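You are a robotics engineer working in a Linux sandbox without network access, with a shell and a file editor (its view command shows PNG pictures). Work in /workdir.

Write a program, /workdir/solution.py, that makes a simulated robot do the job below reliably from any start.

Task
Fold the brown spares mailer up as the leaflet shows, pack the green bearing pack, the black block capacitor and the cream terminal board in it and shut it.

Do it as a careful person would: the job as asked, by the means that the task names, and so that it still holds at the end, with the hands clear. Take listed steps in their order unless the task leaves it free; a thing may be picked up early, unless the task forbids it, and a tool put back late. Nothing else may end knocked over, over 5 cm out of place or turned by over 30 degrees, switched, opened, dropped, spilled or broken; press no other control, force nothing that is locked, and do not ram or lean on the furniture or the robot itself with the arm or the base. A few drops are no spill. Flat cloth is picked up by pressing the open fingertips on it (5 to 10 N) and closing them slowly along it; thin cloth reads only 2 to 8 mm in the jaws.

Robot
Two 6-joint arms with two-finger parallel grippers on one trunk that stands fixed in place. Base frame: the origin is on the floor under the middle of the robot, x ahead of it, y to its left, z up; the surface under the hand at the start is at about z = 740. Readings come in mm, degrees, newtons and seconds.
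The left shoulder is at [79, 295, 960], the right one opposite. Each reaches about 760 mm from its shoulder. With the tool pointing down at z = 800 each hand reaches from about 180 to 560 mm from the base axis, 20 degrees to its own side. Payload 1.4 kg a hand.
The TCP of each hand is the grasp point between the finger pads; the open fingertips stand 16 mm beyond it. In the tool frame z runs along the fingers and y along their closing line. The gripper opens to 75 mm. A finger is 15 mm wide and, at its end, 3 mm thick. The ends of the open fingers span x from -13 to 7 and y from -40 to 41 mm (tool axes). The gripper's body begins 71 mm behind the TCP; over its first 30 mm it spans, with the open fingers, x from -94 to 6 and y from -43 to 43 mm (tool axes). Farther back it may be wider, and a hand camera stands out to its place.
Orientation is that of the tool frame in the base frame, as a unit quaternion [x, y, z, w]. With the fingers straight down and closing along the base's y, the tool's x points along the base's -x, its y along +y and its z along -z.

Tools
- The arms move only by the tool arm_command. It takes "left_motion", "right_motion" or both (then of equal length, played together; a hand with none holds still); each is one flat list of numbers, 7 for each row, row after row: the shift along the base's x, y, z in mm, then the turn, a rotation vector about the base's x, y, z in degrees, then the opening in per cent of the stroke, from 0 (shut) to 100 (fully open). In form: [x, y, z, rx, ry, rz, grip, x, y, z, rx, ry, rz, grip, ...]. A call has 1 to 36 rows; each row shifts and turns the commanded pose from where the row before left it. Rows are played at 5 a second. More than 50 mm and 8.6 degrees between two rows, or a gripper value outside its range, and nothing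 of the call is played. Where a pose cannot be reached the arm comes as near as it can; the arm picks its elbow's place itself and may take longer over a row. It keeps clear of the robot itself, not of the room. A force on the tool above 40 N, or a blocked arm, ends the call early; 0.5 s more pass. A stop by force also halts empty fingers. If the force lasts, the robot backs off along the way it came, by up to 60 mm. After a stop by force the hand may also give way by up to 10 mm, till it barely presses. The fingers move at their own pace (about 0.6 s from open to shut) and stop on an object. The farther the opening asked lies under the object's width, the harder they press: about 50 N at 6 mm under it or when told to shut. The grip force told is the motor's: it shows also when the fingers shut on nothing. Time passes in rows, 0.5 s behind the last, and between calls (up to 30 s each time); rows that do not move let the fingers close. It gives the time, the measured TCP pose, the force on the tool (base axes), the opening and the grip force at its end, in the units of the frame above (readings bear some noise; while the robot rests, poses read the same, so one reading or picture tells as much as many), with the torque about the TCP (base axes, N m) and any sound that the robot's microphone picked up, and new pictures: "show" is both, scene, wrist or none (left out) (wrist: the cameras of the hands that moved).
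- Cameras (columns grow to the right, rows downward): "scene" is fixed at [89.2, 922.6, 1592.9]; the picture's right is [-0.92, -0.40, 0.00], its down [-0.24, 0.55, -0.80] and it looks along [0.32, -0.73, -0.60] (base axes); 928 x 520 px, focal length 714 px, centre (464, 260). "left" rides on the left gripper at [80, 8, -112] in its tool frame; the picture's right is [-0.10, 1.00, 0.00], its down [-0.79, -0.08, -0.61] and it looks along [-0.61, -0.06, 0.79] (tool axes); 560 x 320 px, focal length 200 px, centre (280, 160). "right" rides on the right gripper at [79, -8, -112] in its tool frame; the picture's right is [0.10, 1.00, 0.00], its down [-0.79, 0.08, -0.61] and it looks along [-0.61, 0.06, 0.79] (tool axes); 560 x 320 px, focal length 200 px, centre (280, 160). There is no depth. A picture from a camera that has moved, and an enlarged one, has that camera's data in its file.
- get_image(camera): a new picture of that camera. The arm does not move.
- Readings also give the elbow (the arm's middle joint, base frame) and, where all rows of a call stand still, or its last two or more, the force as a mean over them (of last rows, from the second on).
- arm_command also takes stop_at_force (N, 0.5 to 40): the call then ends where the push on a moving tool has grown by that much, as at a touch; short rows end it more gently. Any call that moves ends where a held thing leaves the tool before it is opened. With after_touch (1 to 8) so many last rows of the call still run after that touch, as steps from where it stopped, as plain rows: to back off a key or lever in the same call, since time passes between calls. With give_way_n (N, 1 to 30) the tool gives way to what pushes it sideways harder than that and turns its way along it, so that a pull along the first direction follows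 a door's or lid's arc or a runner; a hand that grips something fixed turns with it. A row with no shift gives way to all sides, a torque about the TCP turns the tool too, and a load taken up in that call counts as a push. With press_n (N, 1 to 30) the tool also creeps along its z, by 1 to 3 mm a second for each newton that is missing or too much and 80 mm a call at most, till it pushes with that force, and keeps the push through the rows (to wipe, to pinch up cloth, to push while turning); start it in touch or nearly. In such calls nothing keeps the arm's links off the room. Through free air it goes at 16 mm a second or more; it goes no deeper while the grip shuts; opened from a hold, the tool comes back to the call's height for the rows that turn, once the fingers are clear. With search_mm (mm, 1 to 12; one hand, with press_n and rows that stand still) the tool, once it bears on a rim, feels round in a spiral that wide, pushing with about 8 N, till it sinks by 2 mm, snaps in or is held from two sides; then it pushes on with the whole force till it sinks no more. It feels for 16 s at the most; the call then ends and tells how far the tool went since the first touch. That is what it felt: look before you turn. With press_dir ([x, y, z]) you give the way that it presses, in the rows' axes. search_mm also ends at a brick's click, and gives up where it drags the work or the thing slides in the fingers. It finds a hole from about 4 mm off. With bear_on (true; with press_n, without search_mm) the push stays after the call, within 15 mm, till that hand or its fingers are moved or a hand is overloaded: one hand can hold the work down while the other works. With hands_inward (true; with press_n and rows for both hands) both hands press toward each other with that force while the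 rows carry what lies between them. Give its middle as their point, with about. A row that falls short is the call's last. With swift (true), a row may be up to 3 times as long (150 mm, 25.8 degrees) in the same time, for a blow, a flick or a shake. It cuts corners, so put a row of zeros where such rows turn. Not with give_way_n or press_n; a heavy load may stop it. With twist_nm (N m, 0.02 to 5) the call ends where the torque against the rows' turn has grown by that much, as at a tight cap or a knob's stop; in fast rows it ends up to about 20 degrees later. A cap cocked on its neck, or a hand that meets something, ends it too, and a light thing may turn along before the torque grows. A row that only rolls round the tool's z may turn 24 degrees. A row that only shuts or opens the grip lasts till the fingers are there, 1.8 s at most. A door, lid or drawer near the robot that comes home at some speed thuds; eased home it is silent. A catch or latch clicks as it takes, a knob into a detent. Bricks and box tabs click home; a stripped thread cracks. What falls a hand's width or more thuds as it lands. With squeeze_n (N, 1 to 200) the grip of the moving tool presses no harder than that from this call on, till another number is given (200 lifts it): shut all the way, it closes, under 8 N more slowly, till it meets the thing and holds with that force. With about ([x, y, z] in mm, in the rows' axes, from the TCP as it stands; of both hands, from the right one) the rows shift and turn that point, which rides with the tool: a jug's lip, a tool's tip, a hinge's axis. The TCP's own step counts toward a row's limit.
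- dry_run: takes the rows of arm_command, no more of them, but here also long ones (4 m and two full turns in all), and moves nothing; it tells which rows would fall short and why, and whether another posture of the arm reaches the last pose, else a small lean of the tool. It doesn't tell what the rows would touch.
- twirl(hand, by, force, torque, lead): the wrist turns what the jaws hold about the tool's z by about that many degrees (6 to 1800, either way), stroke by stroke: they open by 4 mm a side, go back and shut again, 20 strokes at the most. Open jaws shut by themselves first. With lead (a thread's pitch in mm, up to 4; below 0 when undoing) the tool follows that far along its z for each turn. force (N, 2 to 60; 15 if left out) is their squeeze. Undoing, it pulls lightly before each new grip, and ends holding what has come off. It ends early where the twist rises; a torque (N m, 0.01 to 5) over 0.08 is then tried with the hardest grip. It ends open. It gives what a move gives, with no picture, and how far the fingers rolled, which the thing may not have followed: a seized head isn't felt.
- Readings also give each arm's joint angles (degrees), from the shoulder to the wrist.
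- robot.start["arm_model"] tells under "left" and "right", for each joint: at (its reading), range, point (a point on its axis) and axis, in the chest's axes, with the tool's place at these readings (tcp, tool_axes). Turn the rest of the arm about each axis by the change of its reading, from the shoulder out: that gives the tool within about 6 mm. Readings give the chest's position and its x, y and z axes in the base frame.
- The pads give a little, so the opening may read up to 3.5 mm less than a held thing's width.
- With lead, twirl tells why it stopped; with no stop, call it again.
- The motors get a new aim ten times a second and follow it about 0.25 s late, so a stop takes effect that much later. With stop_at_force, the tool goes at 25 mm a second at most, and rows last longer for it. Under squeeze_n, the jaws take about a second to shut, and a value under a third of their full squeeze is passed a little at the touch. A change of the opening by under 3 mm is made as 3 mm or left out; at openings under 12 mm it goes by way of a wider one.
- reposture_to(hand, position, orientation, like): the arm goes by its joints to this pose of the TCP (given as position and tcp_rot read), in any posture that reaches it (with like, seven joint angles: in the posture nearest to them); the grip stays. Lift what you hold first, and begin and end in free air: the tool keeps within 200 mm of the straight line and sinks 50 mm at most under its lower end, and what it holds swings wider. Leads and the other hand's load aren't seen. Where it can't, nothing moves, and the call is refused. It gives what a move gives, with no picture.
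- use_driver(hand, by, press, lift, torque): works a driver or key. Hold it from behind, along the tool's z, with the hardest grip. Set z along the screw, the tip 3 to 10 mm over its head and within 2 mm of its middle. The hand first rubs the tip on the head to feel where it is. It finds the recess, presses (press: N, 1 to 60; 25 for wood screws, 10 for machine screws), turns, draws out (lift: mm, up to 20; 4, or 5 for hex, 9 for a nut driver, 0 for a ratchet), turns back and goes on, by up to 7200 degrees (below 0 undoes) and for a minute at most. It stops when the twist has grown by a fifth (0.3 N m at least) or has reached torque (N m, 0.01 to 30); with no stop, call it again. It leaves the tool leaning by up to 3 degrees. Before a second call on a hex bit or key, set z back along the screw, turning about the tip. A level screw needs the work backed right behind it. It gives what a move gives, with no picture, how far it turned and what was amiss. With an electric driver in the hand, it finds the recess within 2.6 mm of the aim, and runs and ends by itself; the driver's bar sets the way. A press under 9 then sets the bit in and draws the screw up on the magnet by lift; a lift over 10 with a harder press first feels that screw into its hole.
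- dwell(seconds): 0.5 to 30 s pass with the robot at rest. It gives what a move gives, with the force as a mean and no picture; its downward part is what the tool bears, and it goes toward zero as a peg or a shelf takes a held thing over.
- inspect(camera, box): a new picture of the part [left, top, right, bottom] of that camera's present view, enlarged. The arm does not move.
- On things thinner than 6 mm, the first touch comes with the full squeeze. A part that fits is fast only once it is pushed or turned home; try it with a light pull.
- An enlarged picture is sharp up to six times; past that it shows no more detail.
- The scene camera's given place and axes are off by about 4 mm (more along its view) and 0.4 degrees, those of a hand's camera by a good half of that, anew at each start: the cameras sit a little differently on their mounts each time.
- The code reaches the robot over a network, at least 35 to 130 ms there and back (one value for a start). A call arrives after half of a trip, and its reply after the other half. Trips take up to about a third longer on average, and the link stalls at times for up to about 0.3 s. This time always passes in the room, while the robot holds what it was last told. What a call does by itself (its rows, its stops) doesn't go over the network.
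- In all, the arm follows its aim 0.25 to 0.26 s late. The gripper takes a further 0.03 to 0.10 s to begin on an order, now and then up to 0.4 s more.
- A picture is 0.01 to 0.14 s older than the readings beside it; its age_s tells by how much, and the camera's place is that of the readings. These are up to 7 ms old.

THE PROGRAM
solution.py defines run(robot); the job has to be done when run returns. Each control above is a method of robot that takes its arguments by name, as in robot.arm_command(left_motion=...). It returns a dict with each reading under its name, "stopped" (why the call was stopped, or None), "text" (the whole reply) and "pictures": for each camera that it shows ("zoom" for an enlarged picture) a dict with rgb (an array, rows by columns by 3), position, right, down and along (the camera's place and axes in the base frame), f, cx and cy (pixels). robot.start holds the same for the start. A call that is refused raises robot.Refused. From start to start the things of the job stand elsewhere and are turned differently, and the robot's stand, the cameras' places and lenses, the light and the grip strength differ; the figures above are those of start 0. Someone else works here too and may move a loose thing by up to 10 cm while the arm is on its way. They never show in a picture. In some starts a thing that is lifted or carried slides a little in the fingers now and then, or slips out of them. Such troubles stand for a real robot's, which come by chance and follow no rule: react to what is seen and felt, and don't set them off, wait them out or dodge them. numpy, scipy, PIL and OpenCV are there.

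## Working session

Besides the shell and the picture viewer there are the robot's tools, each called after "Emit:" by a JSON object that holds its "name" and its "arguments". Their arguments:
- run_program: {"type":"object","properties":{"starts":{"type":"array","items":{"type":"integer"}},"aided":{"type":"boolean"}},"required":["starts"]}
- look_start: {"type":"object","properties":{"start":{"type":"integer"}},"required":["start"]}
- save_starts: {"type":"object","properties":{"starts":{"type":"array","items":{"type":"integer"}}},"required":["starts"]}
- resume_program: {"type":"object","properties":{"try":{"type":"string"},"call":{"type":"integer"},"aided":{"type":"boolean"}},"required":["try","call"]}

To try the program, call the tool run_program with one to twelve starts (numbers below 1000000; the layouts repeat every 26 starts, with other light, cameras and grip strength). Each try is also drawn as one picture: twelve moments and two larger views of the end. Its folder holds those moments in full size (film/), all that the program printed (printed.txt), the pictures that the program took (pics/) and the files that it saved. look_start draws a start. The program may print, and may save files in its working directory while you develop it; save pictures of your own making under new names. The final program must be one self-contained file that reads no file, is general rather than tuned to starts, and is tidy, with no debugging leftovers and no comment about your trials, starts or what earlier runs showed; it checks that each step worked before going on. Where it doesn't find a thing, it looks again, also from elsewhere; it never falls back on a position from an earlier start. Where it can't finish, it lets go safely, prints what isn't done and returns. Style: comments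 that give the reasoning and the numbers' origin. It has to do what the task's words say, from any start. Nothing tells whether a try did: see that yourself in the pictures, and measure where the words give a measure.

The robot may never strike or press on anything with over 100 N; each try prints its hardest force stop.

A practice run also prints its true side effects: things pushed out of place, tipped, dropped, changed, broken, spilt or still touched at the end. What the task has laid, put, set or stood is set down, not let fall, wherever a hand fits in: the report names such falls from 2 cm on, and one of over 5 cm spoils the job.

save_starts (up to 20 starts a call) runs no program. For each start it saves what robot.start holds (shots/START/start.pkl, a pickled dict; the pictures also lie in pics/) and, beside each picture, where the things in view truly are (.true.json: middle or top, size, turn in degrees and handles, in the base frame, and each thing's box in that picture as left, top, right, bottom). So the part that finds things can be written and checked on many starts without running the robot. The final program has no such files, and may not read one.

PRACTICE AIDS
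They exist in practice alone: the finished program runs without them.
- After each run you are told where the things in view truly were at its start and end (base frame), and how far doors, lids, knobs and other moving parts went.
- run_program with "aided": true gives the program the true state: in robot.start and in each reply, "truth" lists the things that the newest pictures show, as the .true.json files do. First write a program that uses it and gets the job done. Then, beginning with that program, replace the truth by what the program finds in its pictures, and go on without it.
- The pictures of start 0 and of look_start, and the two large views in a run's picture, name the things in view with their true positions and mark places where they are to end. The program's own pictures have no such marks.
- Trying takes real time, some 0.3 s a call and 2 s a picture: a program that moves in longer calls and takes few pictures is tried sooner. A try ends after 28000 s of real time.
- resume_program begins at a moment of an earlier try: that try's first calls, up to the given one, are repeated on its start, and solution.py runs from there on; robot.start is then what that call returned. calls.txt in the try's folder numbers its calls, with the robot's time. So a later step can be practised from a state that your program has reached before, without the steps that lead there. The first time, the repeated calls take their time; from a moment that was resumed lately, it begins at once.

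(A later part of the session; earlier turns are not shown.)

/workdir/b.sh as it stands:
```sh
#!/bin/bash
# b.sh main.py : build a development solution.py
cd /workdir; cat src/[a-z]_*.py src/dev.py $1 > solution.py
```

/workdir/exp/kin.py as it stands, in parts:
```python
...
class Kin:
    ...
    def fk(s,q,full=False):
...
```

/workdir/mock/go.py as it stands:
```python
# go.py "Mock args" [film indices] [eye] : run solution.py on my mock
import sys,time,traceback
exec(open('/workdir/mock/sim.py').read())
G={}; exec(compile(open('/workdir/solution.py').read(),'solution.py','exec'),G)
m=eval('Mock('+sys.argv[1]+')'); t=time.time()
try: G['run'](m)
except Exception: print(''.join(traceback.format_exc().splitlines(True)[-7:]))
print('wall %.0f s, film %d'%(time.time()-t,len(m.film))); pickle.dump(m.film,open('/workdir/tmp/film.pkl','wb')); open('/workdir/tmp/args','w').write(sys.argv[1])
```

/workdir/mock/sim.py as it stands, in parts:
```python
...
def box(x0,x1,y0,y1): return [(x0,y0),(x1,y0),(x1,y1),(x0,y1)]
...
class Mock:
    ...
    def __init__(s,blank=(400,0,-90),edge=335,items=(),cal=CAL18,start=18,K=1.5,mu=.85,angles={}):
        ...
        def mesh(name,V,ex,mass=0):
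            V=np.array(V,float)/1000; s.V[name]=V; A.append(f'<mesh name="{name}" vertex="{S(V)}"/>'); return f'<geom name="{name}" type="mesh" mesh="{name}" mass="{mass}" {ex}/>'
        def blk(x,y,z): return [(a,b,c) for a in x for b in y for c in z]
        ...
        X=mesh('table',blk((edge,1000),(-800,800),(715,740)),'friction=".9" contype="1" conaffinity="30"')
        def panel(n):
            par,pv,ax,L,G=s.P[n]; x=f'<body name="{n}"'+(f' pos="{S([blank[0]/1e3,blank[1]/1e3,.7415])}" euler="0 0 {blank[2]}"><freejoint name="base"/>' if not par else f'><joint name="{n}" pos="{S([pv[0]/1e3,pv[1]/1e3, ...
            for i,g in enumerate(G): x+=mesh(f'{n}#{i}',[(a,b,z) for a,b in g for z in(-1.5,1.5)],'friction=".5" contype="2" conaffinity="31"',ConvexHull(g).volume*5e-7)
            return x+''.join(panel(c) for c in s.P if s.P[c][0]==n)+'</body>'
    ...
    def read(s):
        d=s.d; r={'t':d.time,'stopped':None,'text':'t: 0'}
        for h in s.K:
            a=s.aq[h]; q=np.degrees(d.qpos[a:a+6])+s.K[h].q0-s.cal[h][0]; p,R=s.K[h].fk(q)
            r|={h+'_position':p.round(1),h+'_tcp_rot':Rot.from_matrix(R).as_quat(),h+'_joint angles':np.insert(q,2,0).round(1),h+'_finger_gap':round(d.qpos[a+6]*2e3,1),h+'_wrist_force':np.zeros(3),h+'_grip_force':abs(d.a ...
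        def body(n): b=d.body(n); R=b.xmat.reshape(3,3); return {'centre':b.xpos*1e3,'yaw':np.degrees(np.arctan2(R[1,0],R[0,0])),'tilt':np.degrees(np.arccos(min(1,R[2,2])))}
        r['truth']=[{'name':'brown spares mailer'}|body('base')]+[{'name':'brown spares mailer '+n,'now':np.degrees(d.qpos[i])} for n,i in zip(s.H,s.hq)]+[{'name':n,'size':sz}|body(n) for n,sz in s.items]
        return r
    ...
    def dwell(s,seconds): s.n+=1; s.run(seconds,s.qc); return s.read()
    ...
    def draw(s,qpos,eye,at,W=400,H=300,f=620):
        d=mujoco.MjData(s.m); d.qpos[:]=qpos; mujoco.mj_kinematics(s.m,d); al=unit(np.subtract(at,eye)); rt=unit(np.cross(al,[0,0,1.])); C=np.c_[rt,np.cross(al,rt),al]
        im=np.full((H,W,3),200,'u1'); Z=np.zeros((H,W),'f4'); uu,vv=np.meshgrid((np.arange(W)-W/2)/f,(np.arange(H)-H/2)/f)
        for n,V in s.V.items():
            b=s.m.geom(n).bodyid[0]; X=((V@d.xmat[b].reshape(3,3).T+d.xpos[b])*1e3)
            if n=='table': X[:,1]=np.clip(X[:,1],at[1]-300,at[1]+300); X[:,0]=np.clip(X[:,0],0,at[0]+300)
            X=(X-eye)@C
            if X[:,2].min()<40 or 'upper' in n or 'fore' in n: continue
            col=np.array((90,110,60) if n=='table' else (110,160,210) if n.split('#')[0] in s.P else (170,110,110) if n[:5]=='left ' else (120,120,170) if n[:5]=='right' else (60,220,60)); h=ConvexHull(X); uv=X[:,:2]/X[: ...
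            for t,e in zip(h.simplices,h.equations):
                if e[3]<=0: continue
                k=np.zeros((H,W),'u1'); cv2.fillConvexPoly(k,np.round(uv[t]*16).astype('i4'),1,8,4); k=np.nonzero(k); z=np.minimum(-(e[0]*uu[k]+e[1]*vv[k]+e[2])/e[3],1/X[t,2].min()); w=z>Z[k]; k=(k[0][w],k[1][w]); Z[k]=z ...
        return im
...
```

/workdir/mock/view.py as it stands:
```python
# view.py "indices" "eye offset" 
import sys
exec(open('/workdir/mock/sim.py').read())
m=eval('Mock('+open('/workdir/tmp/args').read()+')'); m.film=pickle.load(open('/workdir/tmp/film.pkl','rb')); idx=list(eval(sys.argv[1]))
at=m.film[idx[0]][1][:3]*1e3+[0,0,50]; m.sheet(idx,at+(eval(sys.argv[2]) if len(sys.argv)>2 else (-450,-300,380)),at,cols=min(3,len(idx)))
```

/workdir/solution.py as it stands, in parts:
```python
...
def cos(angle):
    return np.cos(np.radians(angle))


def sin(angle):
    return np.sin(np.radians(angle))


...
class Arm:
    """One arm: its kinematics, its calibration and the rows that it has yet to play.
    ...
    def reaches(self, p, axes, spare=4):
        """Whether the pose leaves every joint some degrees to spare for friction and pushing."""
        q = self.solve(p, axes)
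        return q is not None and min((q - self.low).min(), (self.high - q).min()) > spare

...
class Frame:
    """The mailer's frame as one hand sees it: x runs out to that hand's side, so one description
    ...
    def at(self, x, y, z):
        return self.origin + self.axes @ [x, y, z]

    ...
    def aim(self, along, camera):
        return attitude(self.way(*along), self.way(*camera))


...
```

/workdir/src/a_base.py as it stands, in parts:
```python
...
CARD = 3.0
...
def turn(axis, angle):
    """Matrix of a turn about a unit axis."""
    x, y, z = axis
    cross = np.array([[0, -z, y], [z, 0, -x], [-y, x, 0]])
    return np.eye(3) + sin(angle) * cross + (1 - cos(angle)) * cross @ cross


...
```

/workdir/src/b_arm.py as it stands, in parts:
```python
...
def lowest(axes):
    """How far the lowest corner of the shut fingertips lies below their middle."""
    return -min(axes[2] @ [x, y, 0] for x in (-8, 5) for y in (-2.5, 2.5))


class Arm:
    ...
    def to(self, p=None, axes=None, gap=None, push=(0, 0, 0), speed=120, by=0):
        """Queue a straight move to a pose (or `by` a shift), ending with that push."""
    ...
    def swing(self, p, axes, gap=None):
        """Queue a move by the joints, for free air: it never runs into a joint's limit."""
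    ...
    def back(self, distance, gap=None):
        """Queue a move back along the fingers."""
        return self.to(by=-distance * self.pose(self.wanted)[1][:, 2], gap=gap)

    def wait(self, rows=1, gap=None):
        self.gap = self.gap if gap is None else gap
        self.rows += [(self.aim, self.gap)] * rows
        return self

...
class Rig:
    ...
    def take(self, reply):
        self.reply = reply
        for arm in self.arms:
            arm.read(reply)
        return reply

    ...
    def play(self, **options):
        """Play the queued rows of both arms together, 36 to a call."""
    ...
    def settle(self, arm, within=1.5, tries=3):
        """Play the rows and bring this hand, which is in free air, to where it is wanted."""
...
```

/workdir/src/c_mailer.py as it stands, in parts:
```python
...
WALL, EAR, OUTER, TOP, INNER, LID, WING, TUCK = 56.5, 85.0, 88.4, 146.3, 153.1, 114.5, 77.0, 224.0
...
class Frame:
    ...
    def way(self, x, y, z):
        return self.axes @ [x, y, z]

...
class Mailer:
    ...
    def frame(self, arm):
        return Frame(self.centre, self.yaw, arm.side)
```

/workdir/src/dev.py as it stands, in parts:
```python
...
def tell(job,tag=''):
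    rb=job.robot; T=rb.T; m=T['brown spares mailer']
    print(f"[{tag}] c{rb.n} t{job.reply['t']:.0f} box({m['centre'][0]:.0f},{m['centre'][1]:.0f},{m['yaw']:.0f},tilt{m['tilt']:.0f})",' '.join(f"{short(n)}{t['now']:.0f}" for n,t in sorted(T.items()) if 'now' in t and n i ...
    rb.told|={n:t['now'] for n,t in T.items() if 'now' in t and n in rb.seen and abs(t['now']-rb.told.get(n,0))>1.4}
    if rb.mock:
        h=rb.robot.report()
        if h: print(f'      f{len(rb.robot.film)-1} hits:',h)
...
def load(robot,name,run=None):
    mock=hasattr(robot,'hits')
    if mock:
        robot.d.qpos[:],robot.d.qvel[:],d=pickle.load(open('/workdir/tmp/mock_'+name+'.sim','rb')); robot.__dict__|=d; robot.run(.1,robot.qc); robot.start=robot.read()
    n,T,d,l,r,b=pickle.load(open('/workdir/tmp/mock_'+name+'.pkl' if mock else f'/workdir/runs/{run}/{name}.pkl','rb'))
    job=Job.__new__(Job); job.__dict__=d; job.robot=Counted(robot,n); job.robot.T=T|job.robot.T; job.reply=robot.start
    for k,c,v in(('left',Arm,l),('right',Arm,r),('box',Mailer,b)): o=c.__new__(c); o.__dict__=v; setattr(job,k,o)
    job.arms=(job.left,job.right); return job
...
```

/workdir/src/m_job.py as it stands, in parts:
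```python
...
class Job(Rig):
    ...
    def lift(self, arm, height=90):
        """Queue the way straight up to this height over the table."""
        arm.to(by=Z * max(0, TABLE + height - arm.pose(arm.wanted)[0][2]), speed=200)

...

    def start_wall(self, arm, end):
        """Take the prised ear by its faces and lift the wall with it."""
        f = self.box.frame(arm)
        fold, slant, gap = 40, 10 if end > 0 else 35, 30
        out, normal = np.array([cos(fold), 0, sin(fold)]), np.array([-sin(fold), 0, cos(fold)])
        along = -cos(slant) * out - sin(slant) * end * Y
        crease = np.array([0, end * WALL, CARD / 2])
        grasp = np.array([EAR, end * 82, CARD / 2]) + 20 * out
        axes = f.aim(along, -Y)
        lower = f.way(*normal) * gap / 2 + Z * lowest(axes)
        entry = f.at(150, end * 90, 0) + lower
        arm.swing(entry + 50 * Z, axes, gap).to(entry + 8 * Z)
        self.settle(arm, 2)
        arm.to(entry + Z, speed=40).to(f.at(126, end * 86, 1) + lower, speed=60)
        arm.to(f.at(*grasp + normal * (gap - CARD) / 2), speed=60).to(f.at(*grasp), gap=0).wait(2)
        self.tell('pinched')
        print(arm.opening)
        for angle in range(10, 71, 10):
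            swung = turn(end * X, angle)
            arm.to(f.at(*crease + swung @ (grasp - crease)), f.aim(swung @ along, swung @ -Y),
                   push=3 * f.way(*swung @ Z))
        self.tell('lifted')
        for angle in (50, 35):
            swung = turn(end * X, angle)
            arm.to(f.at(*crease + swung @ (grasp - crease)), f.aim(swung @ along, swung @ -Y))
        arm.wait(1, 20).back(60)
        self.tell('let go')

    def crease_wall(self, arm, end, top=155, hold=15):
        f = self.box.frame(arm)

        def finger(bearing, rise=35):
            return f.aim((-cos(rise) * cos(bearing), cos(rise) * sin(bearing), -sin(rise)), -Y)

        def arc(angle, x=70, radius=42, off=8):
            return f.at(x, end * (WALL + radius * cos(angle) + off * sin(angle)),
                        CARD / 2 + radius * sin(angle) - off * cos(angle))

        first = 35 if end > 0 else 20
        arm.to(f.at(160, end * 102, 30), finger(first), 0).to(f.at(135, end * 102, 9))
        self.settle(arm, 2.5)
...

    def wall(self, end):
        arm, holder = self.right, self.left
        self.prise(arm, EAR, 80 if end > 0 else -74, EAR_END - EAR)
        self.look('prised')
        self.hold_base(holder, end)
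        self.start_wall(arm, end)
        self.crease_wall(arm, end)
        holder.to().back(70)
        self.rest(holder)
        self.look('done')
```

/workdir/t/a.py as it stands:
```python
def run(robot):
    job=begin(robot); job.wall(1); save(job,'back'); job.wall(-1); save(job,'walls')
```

View /workdir/tmp/m.png

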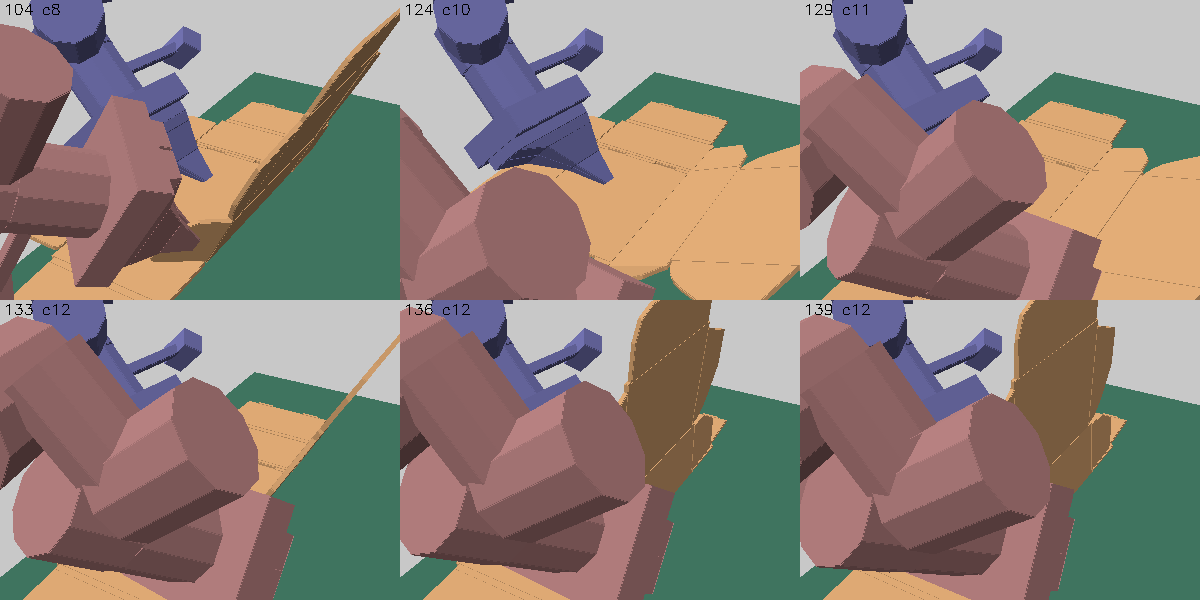

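```bash
cd /workdir; sed -i "s/if X\[:,2\].min()<40 or 'upper' in n or 'fore' in n: continue/if X[:,2].min()<40 or any(w in n for w in('upper','fore','wrist','motor')): continue/" mock/sim.py
cat > mock/tr.py <<'E'
# tr.py hand first last : fingertip in the blank's frame, from the saved film
import sys
exec(open('/workdir/mock/sim.py').read())
m=eval('Mock('+open('/workdir/tmp/args').read()+')'); film=pickle.load(open('/workdir/tmp/film.pkl','rb')); h=sys.argv[1]; d=m.d
for i in eval(sys.argv[2]):
    d.qpos[:]=film[i][1]; mujoco.mj_forward(m.m,d); a=m.aq[h]; p,R=m.K[h].fk(np.degrees(d.qpos[a:a+6])+m.K[h].q0); b=d.body('base'); B=b.xmat.reshape(3,3); C={}
    for c in d.contact:
        n=sorted(m.m.geom(int(g)).name.split('#')[0].replace('right ','R').replace('left ','L') for g in c.geom)
        if any(x[1:] in('tip','finger','body','camera','stalk','motor','motor5','wrist') and x[0]==h[0].upper() for x in n): C['/'.join(n)]=(B.T@(c.pos-b.xpos)*1e3).round().astype(int)
    print(i,B.T@(p+R[:,2]*16+m.cal[h][1]-b.xpos*1e3)+[0,0,1.5],'gap%.0f'%(d.qpos[a+6]*2e3),' '.join('%s%.0f'%(''.join(w[0] for w in n.split()).upper(),np.degrees(d.qpos[m.m.joint(n).qposadr[0]])) for n in sys.argv[3].split(',')),' '.join(f'{k}{v}' for k,v in C.items()))
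E
python3 mock/tr.py right "range(123,140)" "back wall,right back ear"; OMP_NUM_THREADS=1 timeout 200 python3 mock/view.py "[127,129,133]" "(330,-260,200)"
```

```text
123 [140.5 101.4  13.5] gap-1 BW24 RBE21 
124 [134.  102.3   9. ] gap-1 BW24 RBE21 
125 [125.8 102.5   8.7] gap-1 BW24 RBE21 
126 [113.7 105.1   9.1] gap-1 BW20 RBE30 
127 [ 99.3 106.2   9.3] gap-1 BW20 RBE48 
128 [ 85.  106.7  10. ] gap-1 BW19 RBE63 Rback ear/Rtip[86 98 14] Rback ear/Rfinger[110  74  55]
129 [ 85.6 110.3   9.7] gap-1 BW17 RBE64 Rback ear/Rtip[ 86 102  13] Rback ear/Rfinger[109  77  54]
130 [ 85.  107.7  12.4] gap-1 BW22 RBE63 Rback ear/Rtip[ 86 100  16] Rback ear/Rfinger[110  76  57]
131 [ 84.5 100.7  24.2] gap-1 BW39 RBE57 Rback ear/Rtip[86 93 28] Rback ear/Rfinger[104  79  53]
132 [84.1 93.5 31.2] gap-1 BW52 RBE51 Rback ear/Rtip[86 86 36] Rback ear/Rfinger[101  76  54]
133 [84.3 85.  36.1] gap-1 BW63 RBE46 Rback ear/Rtip[99 70 54]
134 [84.6 76.1 39. ] gap-1 BW75 RBE39 Rback ear/Rtip[86 69 42]
135 [84.4 68.  40.5] gap-1 BW85 RBE30 Rbody/Rlid wing[126  70 123] Rback ear/Rtip[86 61 44]
136 [84.1 63.6 40.8] gap-1 BW91 RBE29 Rbody/Rlid wing[126  64 123] Rback ear/Rtip[86 57 44]
137 [84.  60.7 40.7] gap-1 BW95 RBE30 Rtip/back wall[85 54 43] Rbody/Rlid wing[125  59 122] Rback ear/Rtip[86 54 44]
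138 [83.8 60.9 40.7] gap-1 BW95 RBE30 Rbody/Rlid wing[126  57 121] Rback ear/Rtip[86 54 44]
139 [83.5 61.  40.3] gap-1 BW94 RBE30 Rtip/back wall[85 55 43] Rbody/Rlid wing[126  57 120] Rback ear/Rtip[86 54 44]
```

View /workdir/tmp/m.png

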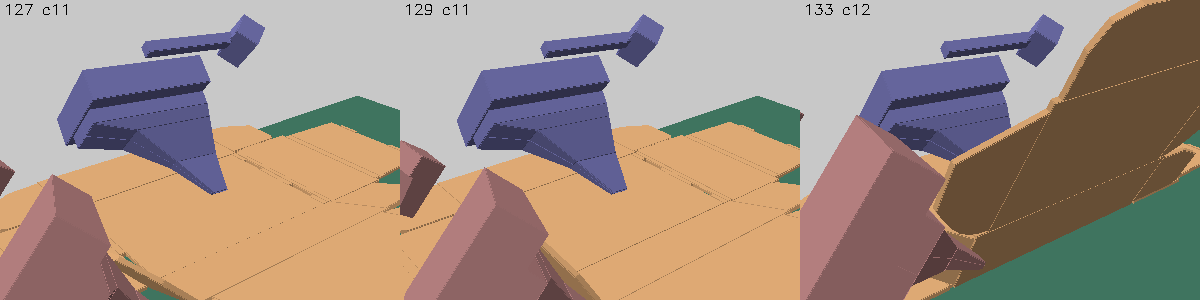

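```bash
cd /workdir; cat > tmp/r2.py <<'E'
import pickle
exec(open('/workdir/solution.py').read())
st=pickle.load(open('/workdir/shots/18/start.pkl','rb')); a=Arm(st,'right')
for rise in (25,35,45):
  o=[]
  for b in (-15,0,10,20,30):
    m=None
    for cx in range(300,520,10):
        f=Frame((cx,0),-90); R=f.aim((-cos(rise)*cos(b),cos(rise)*sin(b),-sin(rise)),-Y)
        if a.reaches(f.at(72,98,20),R): m=cx
    o.append(m)
  print(rise,o)
# stand: corners seen in start 20 and 9
def ray(n,u,v,z):
    c=pickle.load(open(f'/workdir/shots/{n}/start.pkl','rb'))['pictures']['scene']; d=np.array(c['along'])+(u-c['cx'])/c['f']*np.array(c['right'])+(v-c['cy'])/c['f']*np.array(c['down']); return c['position']+d*(z-c['position'][2])/d[2]
for z in (893,860,800,760):
    print(z,ray(20,105*1.45,325*1.45,z),ray(20,198*1.45,340*1.45,z),ray(20,221*1.45,85*1.45,z),'|',ray(9,(812-640)*1.45,146*1.45,z),ray(9,(826-640)*1.45,96*1.45,z),ray(9,(985-640)*1.45,355*1.45,z))
E
OMP_NUM_THREADS=1 python3 tmp/r2.py
```

```text
25 [380, 460, 510, 510, 510]
35 [390, 460, 500, 510, 510]
45 [400, 450, 490, 510, 510]
893 [  75.2 -331.7  893. ] [ 189.7 -365.3  893. ] [182.5 289.1 893. ] | [ 57.6 291.  893. ] [162.3 406.4 893. ] [ 147.6 -399.8  893. ]
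860 [  60.2 -307.7  860. ] [ 182.4 -343.5  860. ] [174.7 354.9 860. ] | [ 52.2 310.8 860. ] [160.9 430.6 860. ] [ 145.7 -406.6  860. ]
800 [  32.9 -264.   800. ] [ 169.1 -303.9  800. ] [160.5 474.4 800. ] | [ 42.3 346.8 800. ] [158.4 474.7 800. ] [ 142.2 -418.9  800. ]
760 [  14.8 -234.9  760. ] [ 160.3 -277.5  760. ] [151.1 554.  760. ] | [ 35.8 370.8 760. ] [156.7 504.1 760. ] [ 139.8 -427.1  760. ]
```

```bash
cd /workdir
python3 - <<'E'
s=open('mock/sim.py').read()
s=s.replace("""        def panel(n):""","""        X+=mesh('stand',blk((-60,170),(-450,450),(800,870)),'contype="32" conaffinity="14"')
        def panel(n):""").replace("in('upper','fore','wrist','motor')","in('upper','fore','wrist','motor','stand')")
open('mock/sim.py','w').write(s)
s=open('src/m_job.py').read()
a=s.index("    def start_wall"); b=s.index("    def wall(")
s=s[:a]+'''    def start_wall(self, arm, end):
        """Take the prised ear by its faces and lift the wall with it."""
        f = self.box.frame(arm)
        fold, gap = 40, 30
        out, normal = np.array([cos(fold), 0, sin(fold)]), np.array([-sin(fold), 0, cos(fold)])
        crease = np.array([0, end * WALL, CARD / 2])
        grasp = np.array([EAR, end * 84, CARD / 2]) + 18 * out

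        def pose(angle):
            slant = 10 + angle / 3 if end > 0 else 35
            swung = turn(end * X, angle)
            return (f.at(*crease + swung @ (grasp - crease)),
                    f.aim(swung @ (-cos(slant) * out - sin(slant) * end * Y), swung @ -Y))

        p, axes = pose(0)
        lower = f.way(*normal) * gap / 2 + Z * lowest(axes)
        entry = f.at(150, end * 90, 0) + lower
        arm.swing(entry + 50 * Z, axes, gap).to(entry + 8 * Z)
        self.settle(arm, 2)
        arm.to(entry + Z, speed=40).to(f.at(126, end * 87, 1) + lower, speed=60)
        arm.to(p + f.way(*normal) * (gap - CARD) / 2, speed=60)
        self.play()
        arm.to(p, gap=0).wait(4)
        self.play(squeeze_n=10)
        self.tell('pinched')
        print(arm.opening)
        top = 100 if end > 0 else 80
        for angle in range(10, top + 1, 10):
            arm.to(*pose(angle), push=3 * f.way(0, -end * sin(angle), cos(angle)))
        self.tell('lifted')
        for angle in range(top - 10, top // 2 - 1, -10):
            arm.to(*pose(angle))
        arm.wait(1, 20).back(60)
        self.play(squeeze_n=200)
        self.tell('let go')

    def crease_wall(self, arm, end, top=155, hold=15):
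        f = self.box.frame(arm)

        def finger(bearing, rise=35):
            return f.aim((-cos(rise) * cos(bearing), cos(rise) * sin(bearing), -sin(rise)), -Y)

        def arc(angle, x=66, radius=42, off=8):
            return f.at(x, end * (WALL + radius * cos(angle) + off * sin(angle)),
                        CARD / 2 + radius * sin(angle) - off * cos(angle))

        first, last = (0, 0) if end > 0 else (45, 20)
        axes = finger(first)
        start = f.at(66, end * 104, 9)
        arm.to(by=f.way(25, 0, 15), gap=0).to(start + f.way(90, 0 if end > 0 else -50, 45), axes)
        arm.to(start + f.way(70, 0 if end > 0 else -40, 3))
        self.settle(arm, 2.5)
        arm.to(start, speed=80)
        self.tell('under')
        for angle in np.linspace(45, top, 9):
            arm.to(arc(angle), finger(first + (last - first) * angle / 150),
                   push=angle / 35 * f.way(0, -end * sin(angle), cos(angle)))
        self.tell('flat')
        self.take(self.robot.dwell(seconds=hold))
        for angle in np.linspace(top, 70, 5)[1:]:
            arm.to(arc(angle))
        arm.to(by=f.way(100, 0, 40))
        self.lift(arm, 150)
        self.tell('off')

'''+s[b:]
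open('src/m_job.py','w').write(s)
E
./b.sh t/a.py; OMP_NUM_THREADS=1 timeout 500 python3 mock/go.py "blank=(418,0,-90),edge=330"
```

```text
lean 20
[rolled] c4 t9 box(417,7,-90,tilt0) RBE36
      f36 hits: back wall/Rtip 52, Rback ear/Rtip 35, Rtip/table 20
[prised] c5 t12 box(417,7,-90,tilt0) RBE13
      f53 hits: Rback ear/Rtip 22
[pinched] c8 t21 box(417,7,-91,tilt0) RBE40
      f92 hits: base/Ltip 14, Rback ear/Rfinger 10, Rback ear/Rtip 16
3.0
[lifted] c9 t26 box(417,7,-91,tilt0) BW82 RBE50
      f113 hits: base/Ltip 15, Rback ear/Rfinger 10, Rback ear/Rtip 25
[let go] c10 t29 box(426,12,-90,tilt0) BW39 lid-2 RBE22
      f128 hits: base/Ltip 51, Rback ear/Rtip 138
[under] c12 t33 box(426,12,-90,tilt0) RBE26 RLW3
      f146 hits: base/Ltip 22, Rback ear/Rfinger 1, Rbody/Rlid wing 4
[flat] c13 t35 box(426,12,-90,tilt0) BW96 lid-10 RBE23 RLW-21
      f156 hits: back wall/Rtip 9, base/Ltip 19, Rback ear/Rfinger 1, Rback ear/Rtip 7, Rbody/Rlid wing 4, Rfinger/Rlid wing 3
[off] c15 t53 box(424,11,-91,tilt0) BW47 lid1 RLW-10
      f170 hits: back wall/Rtip 8, base/Ltip 20, Rback ear/Rtip 4, Rbody/Rlid wing 7
[done] c16 t57 box(424,11,-91,tilt0) 
      f188 hits: base/Ltip 15
CHECKPOINT back call 16
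lean 0
[rolled] c20 t66 box(426,14,-91,tilt0) RFE9
      f225 hits: front wall/Rtip 27, Rfront ear/Rtip 17, Rtip/table 22
[prised] c21 t69 box(426,14,-91,tilt0) 
      f241 hits: front wall/Rtip 23
[pinched] c24 t77 box(426,14,-91,tilt0) RFE40
      f273 hits: base/Ltip 25, Rfinger/Rfront ear 12, Rfront ear/Rtip 18
3.0
[lifted] c25 t80 box(426,14,-91,tilt0) FW79
      f290 hits: base/Ltip 15, Rfinger/Rfront ear 7, Rfinger/Rinner wall 2, Rfront ear/Rtip 17
[let go] c26 t83 box(426,14,-91,tilt0) FW36 RFE18
      f303 hits: base/Ltip 20, Rfinger/Rfront ear 50, Rfinger/Rinner wall 2, Rfront ear/Rtip 59
    ~~~~~~~~~~~~~~~~^^^^^^^^^^
  File "solution.py", line 592, in crease_wall
    arm.to(by=f.way(25, 0, 15), gap=0).to(start + f.way(90, 0 if end > 0 else -50, 45), axes)
    ~~~~~~~~~~~~~~~~~~~~~~~~~~~~~~~~~~~~~^^^^^^^^^^^^^^^^^^^^^^^^^^^^^^^^^^^^^^^^^^^^^^^^^^^^
  File "solution.py", line 197, in to
    raise OutOfReach(f"the {self.name} hand can't reach {np.round(p)}")
OutOfReach: the right hand can't reach [ 269. -139.  794.]

wall 50 s, film 304
```

```bash
cd /workdir; python3 - <<'E'
s=open('src/m_job.py').read()
s=s.replace("""        for angle in range(top - 10, top // 2 - 1, -10):
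            arm.to(*pose(angle))
        arm.wait(1, 20).back(60)""","""        arm.wait(1, 15).back(60)""").replace("squeeze_n=10","squeeze_n=15").replace("top = 100 if end > 0 else 80","top = 110 if end > 0 else 100")
a=s.index("    def crease_wall"); b=s.index("    def wall(")
s=s[:a]+'''    def crease_wall(self, arm, end, top=155, hold=15):
        f = self.box.frame(arm)

        def arc(angle, radius=43, off=8):
            return f.at(70 if end > 0 else 55, end * (WALL + radius * cos(angle) + off * sin(angle)),
                        CARD / 2 + radius * sin(angle) - off * cos(angle))

        if end > 0:
            axes = f.aim((-cos(20), 0, -sin(20)), -Y)
            start = f.at(70, 106, 18)
            arm.to(by=f.way(30, 0, 10), gap=0).to(start + f.way(85, 0, 25), axes)
            arm.to(start + f.way(75, 0, 0))
        else:
            axes = f.aim((-0.6, 0.6, -1), (1, -1, 0))
            start = f.at(55, -112, 18)
            arm.to(by=f.way(10, -20, 30), gap=0).to(start + f.way(10, -15, 60), axes)
            arm.to(start + f.way(0, -10, 0))
        self.settle(arm, 2.5)
        arm.to(start, speed=80)
        self.tell('under')
        for angle in np.linspace(50, top, 9):
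            arm.to(arc(angle), push=angle / 35 * f.way(0, -end * sin(angle), cos(angle)))
        self.tell('flat')
        self.take(self.robot.dwell(seconds=hold))
        for angle in np.linspace(top, 75, 5)[1:]:
            arm.to(arc(angle))
        arm.to(by=f.way(90 if end > 0 else 0, 0, 35))
        self.lift(arm, 150)
        self.tell('off')

'''+s[b:]
open('src/m_job.py','w').write(s)
E
./b.sh t/a.py; OMP_NUM_THREADS=1 timeout 500 python3 mock/go.py "blank=(418,0,-90),edge=330"
```

```text
lean 20
[rolled] c4 t9 box(417,7,-90,tilt0) RBE36
      f36 hits: back wall/Rtip 52, Rback ear/Rtip 35, Rtip/table 20
[prised] c5 t12 box(417,7,-90,tilt0) RBE13
      f53 hits: Rback ear/Rtip 22
[pinched] c8 t21 box(417,7,-91,tilt0) RBE40
      f92 hits: base/Ltip 14, Rback ear/Rfinger 12, Rback ear/Rtip 22
2.9
[lifted] c9 t26 box(417,7,-91,tilt0) BW93 RBE51
      f115 hits: base/Ltip 15, Rback ear/Rfinger 12, Rback ear/Rtip 37
[let go] c10 t27 box(399,-0,-102,tilt0) BW39 lid-2 RBE26
      f120 hits: base/Ltip 75, Rback ear/Rtip 54
[under] c13 t34 box(399,-0,-102,tilt0) BW58 RLW-57
      f148 hits: base/Ltip 20, Rbody/Rlid wing 5, Rfinger/Rlid wing 3
[flat] c14 t36 box(397,1,-102,tilt0) BW75 lid-1 RLW-9
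      f158 hits: back wall/Rfinger 1, back wall/Rtip 8, base/Ltip 38, Rbody/Rlid wing 9, Rfinger/Rlid wing 4
[off] c16 t54 box(406,5,-96,tilt0) BW43 RLW-6
      f173 hits: back wall/Rfinger 1, back wall/Rtip 4, base/Ltip 23, Rbody/Rlid wing 8, Rlid wing/Rtip 4
[done] c17 t58 box(406,5,-96,tilt0) 
      f191 hits: base/Ltip 15
CHECKPOINT back call 17
lean 0
[rolled] c21 t67 box(409,13,-97,tilt0) RFE36
      f230 hits: front wall/Rtip 33, Rfront ear/Rtip 40
[prised] c22 t71 box(408,13,-96,tilt0) RFE14
      f246 hits: front wall/Rtip 11, Rfront ear/Rtip 22
    ~~~~~~~~~~~~~~~^^^^^^^^^^
  File "solution.py", line 560, in start_wall
    arm.swing(entry + 50 * Z, axes, gap).to(entry + 8 * Z)
    ~~~~~~~~~^^^^^^^^^^^^^^^^^^^^^^^^^^^
  File "solution.py", line 205, in swing
    raise OutOfReach(f"the {self.name} hand can't reach {np.round(p)}")
OutOfReach: the right hand can't reach [ 303. -116.  805.]

wall 43 s, film 247
```

```bash
cd /workdir; ls; wc -l src/*.py mock/*.py t/*.py
```

```text
b.sh
exp
m.py
mock
pics
runs
shots
solution.py
src
start0
t
tmp
   58 src/a_base.py
  245 src/b_arm.py
   75 src/c_mailer.py
   53 src/dev.py
  239 src/m_job.py
    8 mock/go.py
  120 mock/sim.py
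   10 mock/tr.py
    5 mock/view.py
    2 t/a.py
  815 total
```

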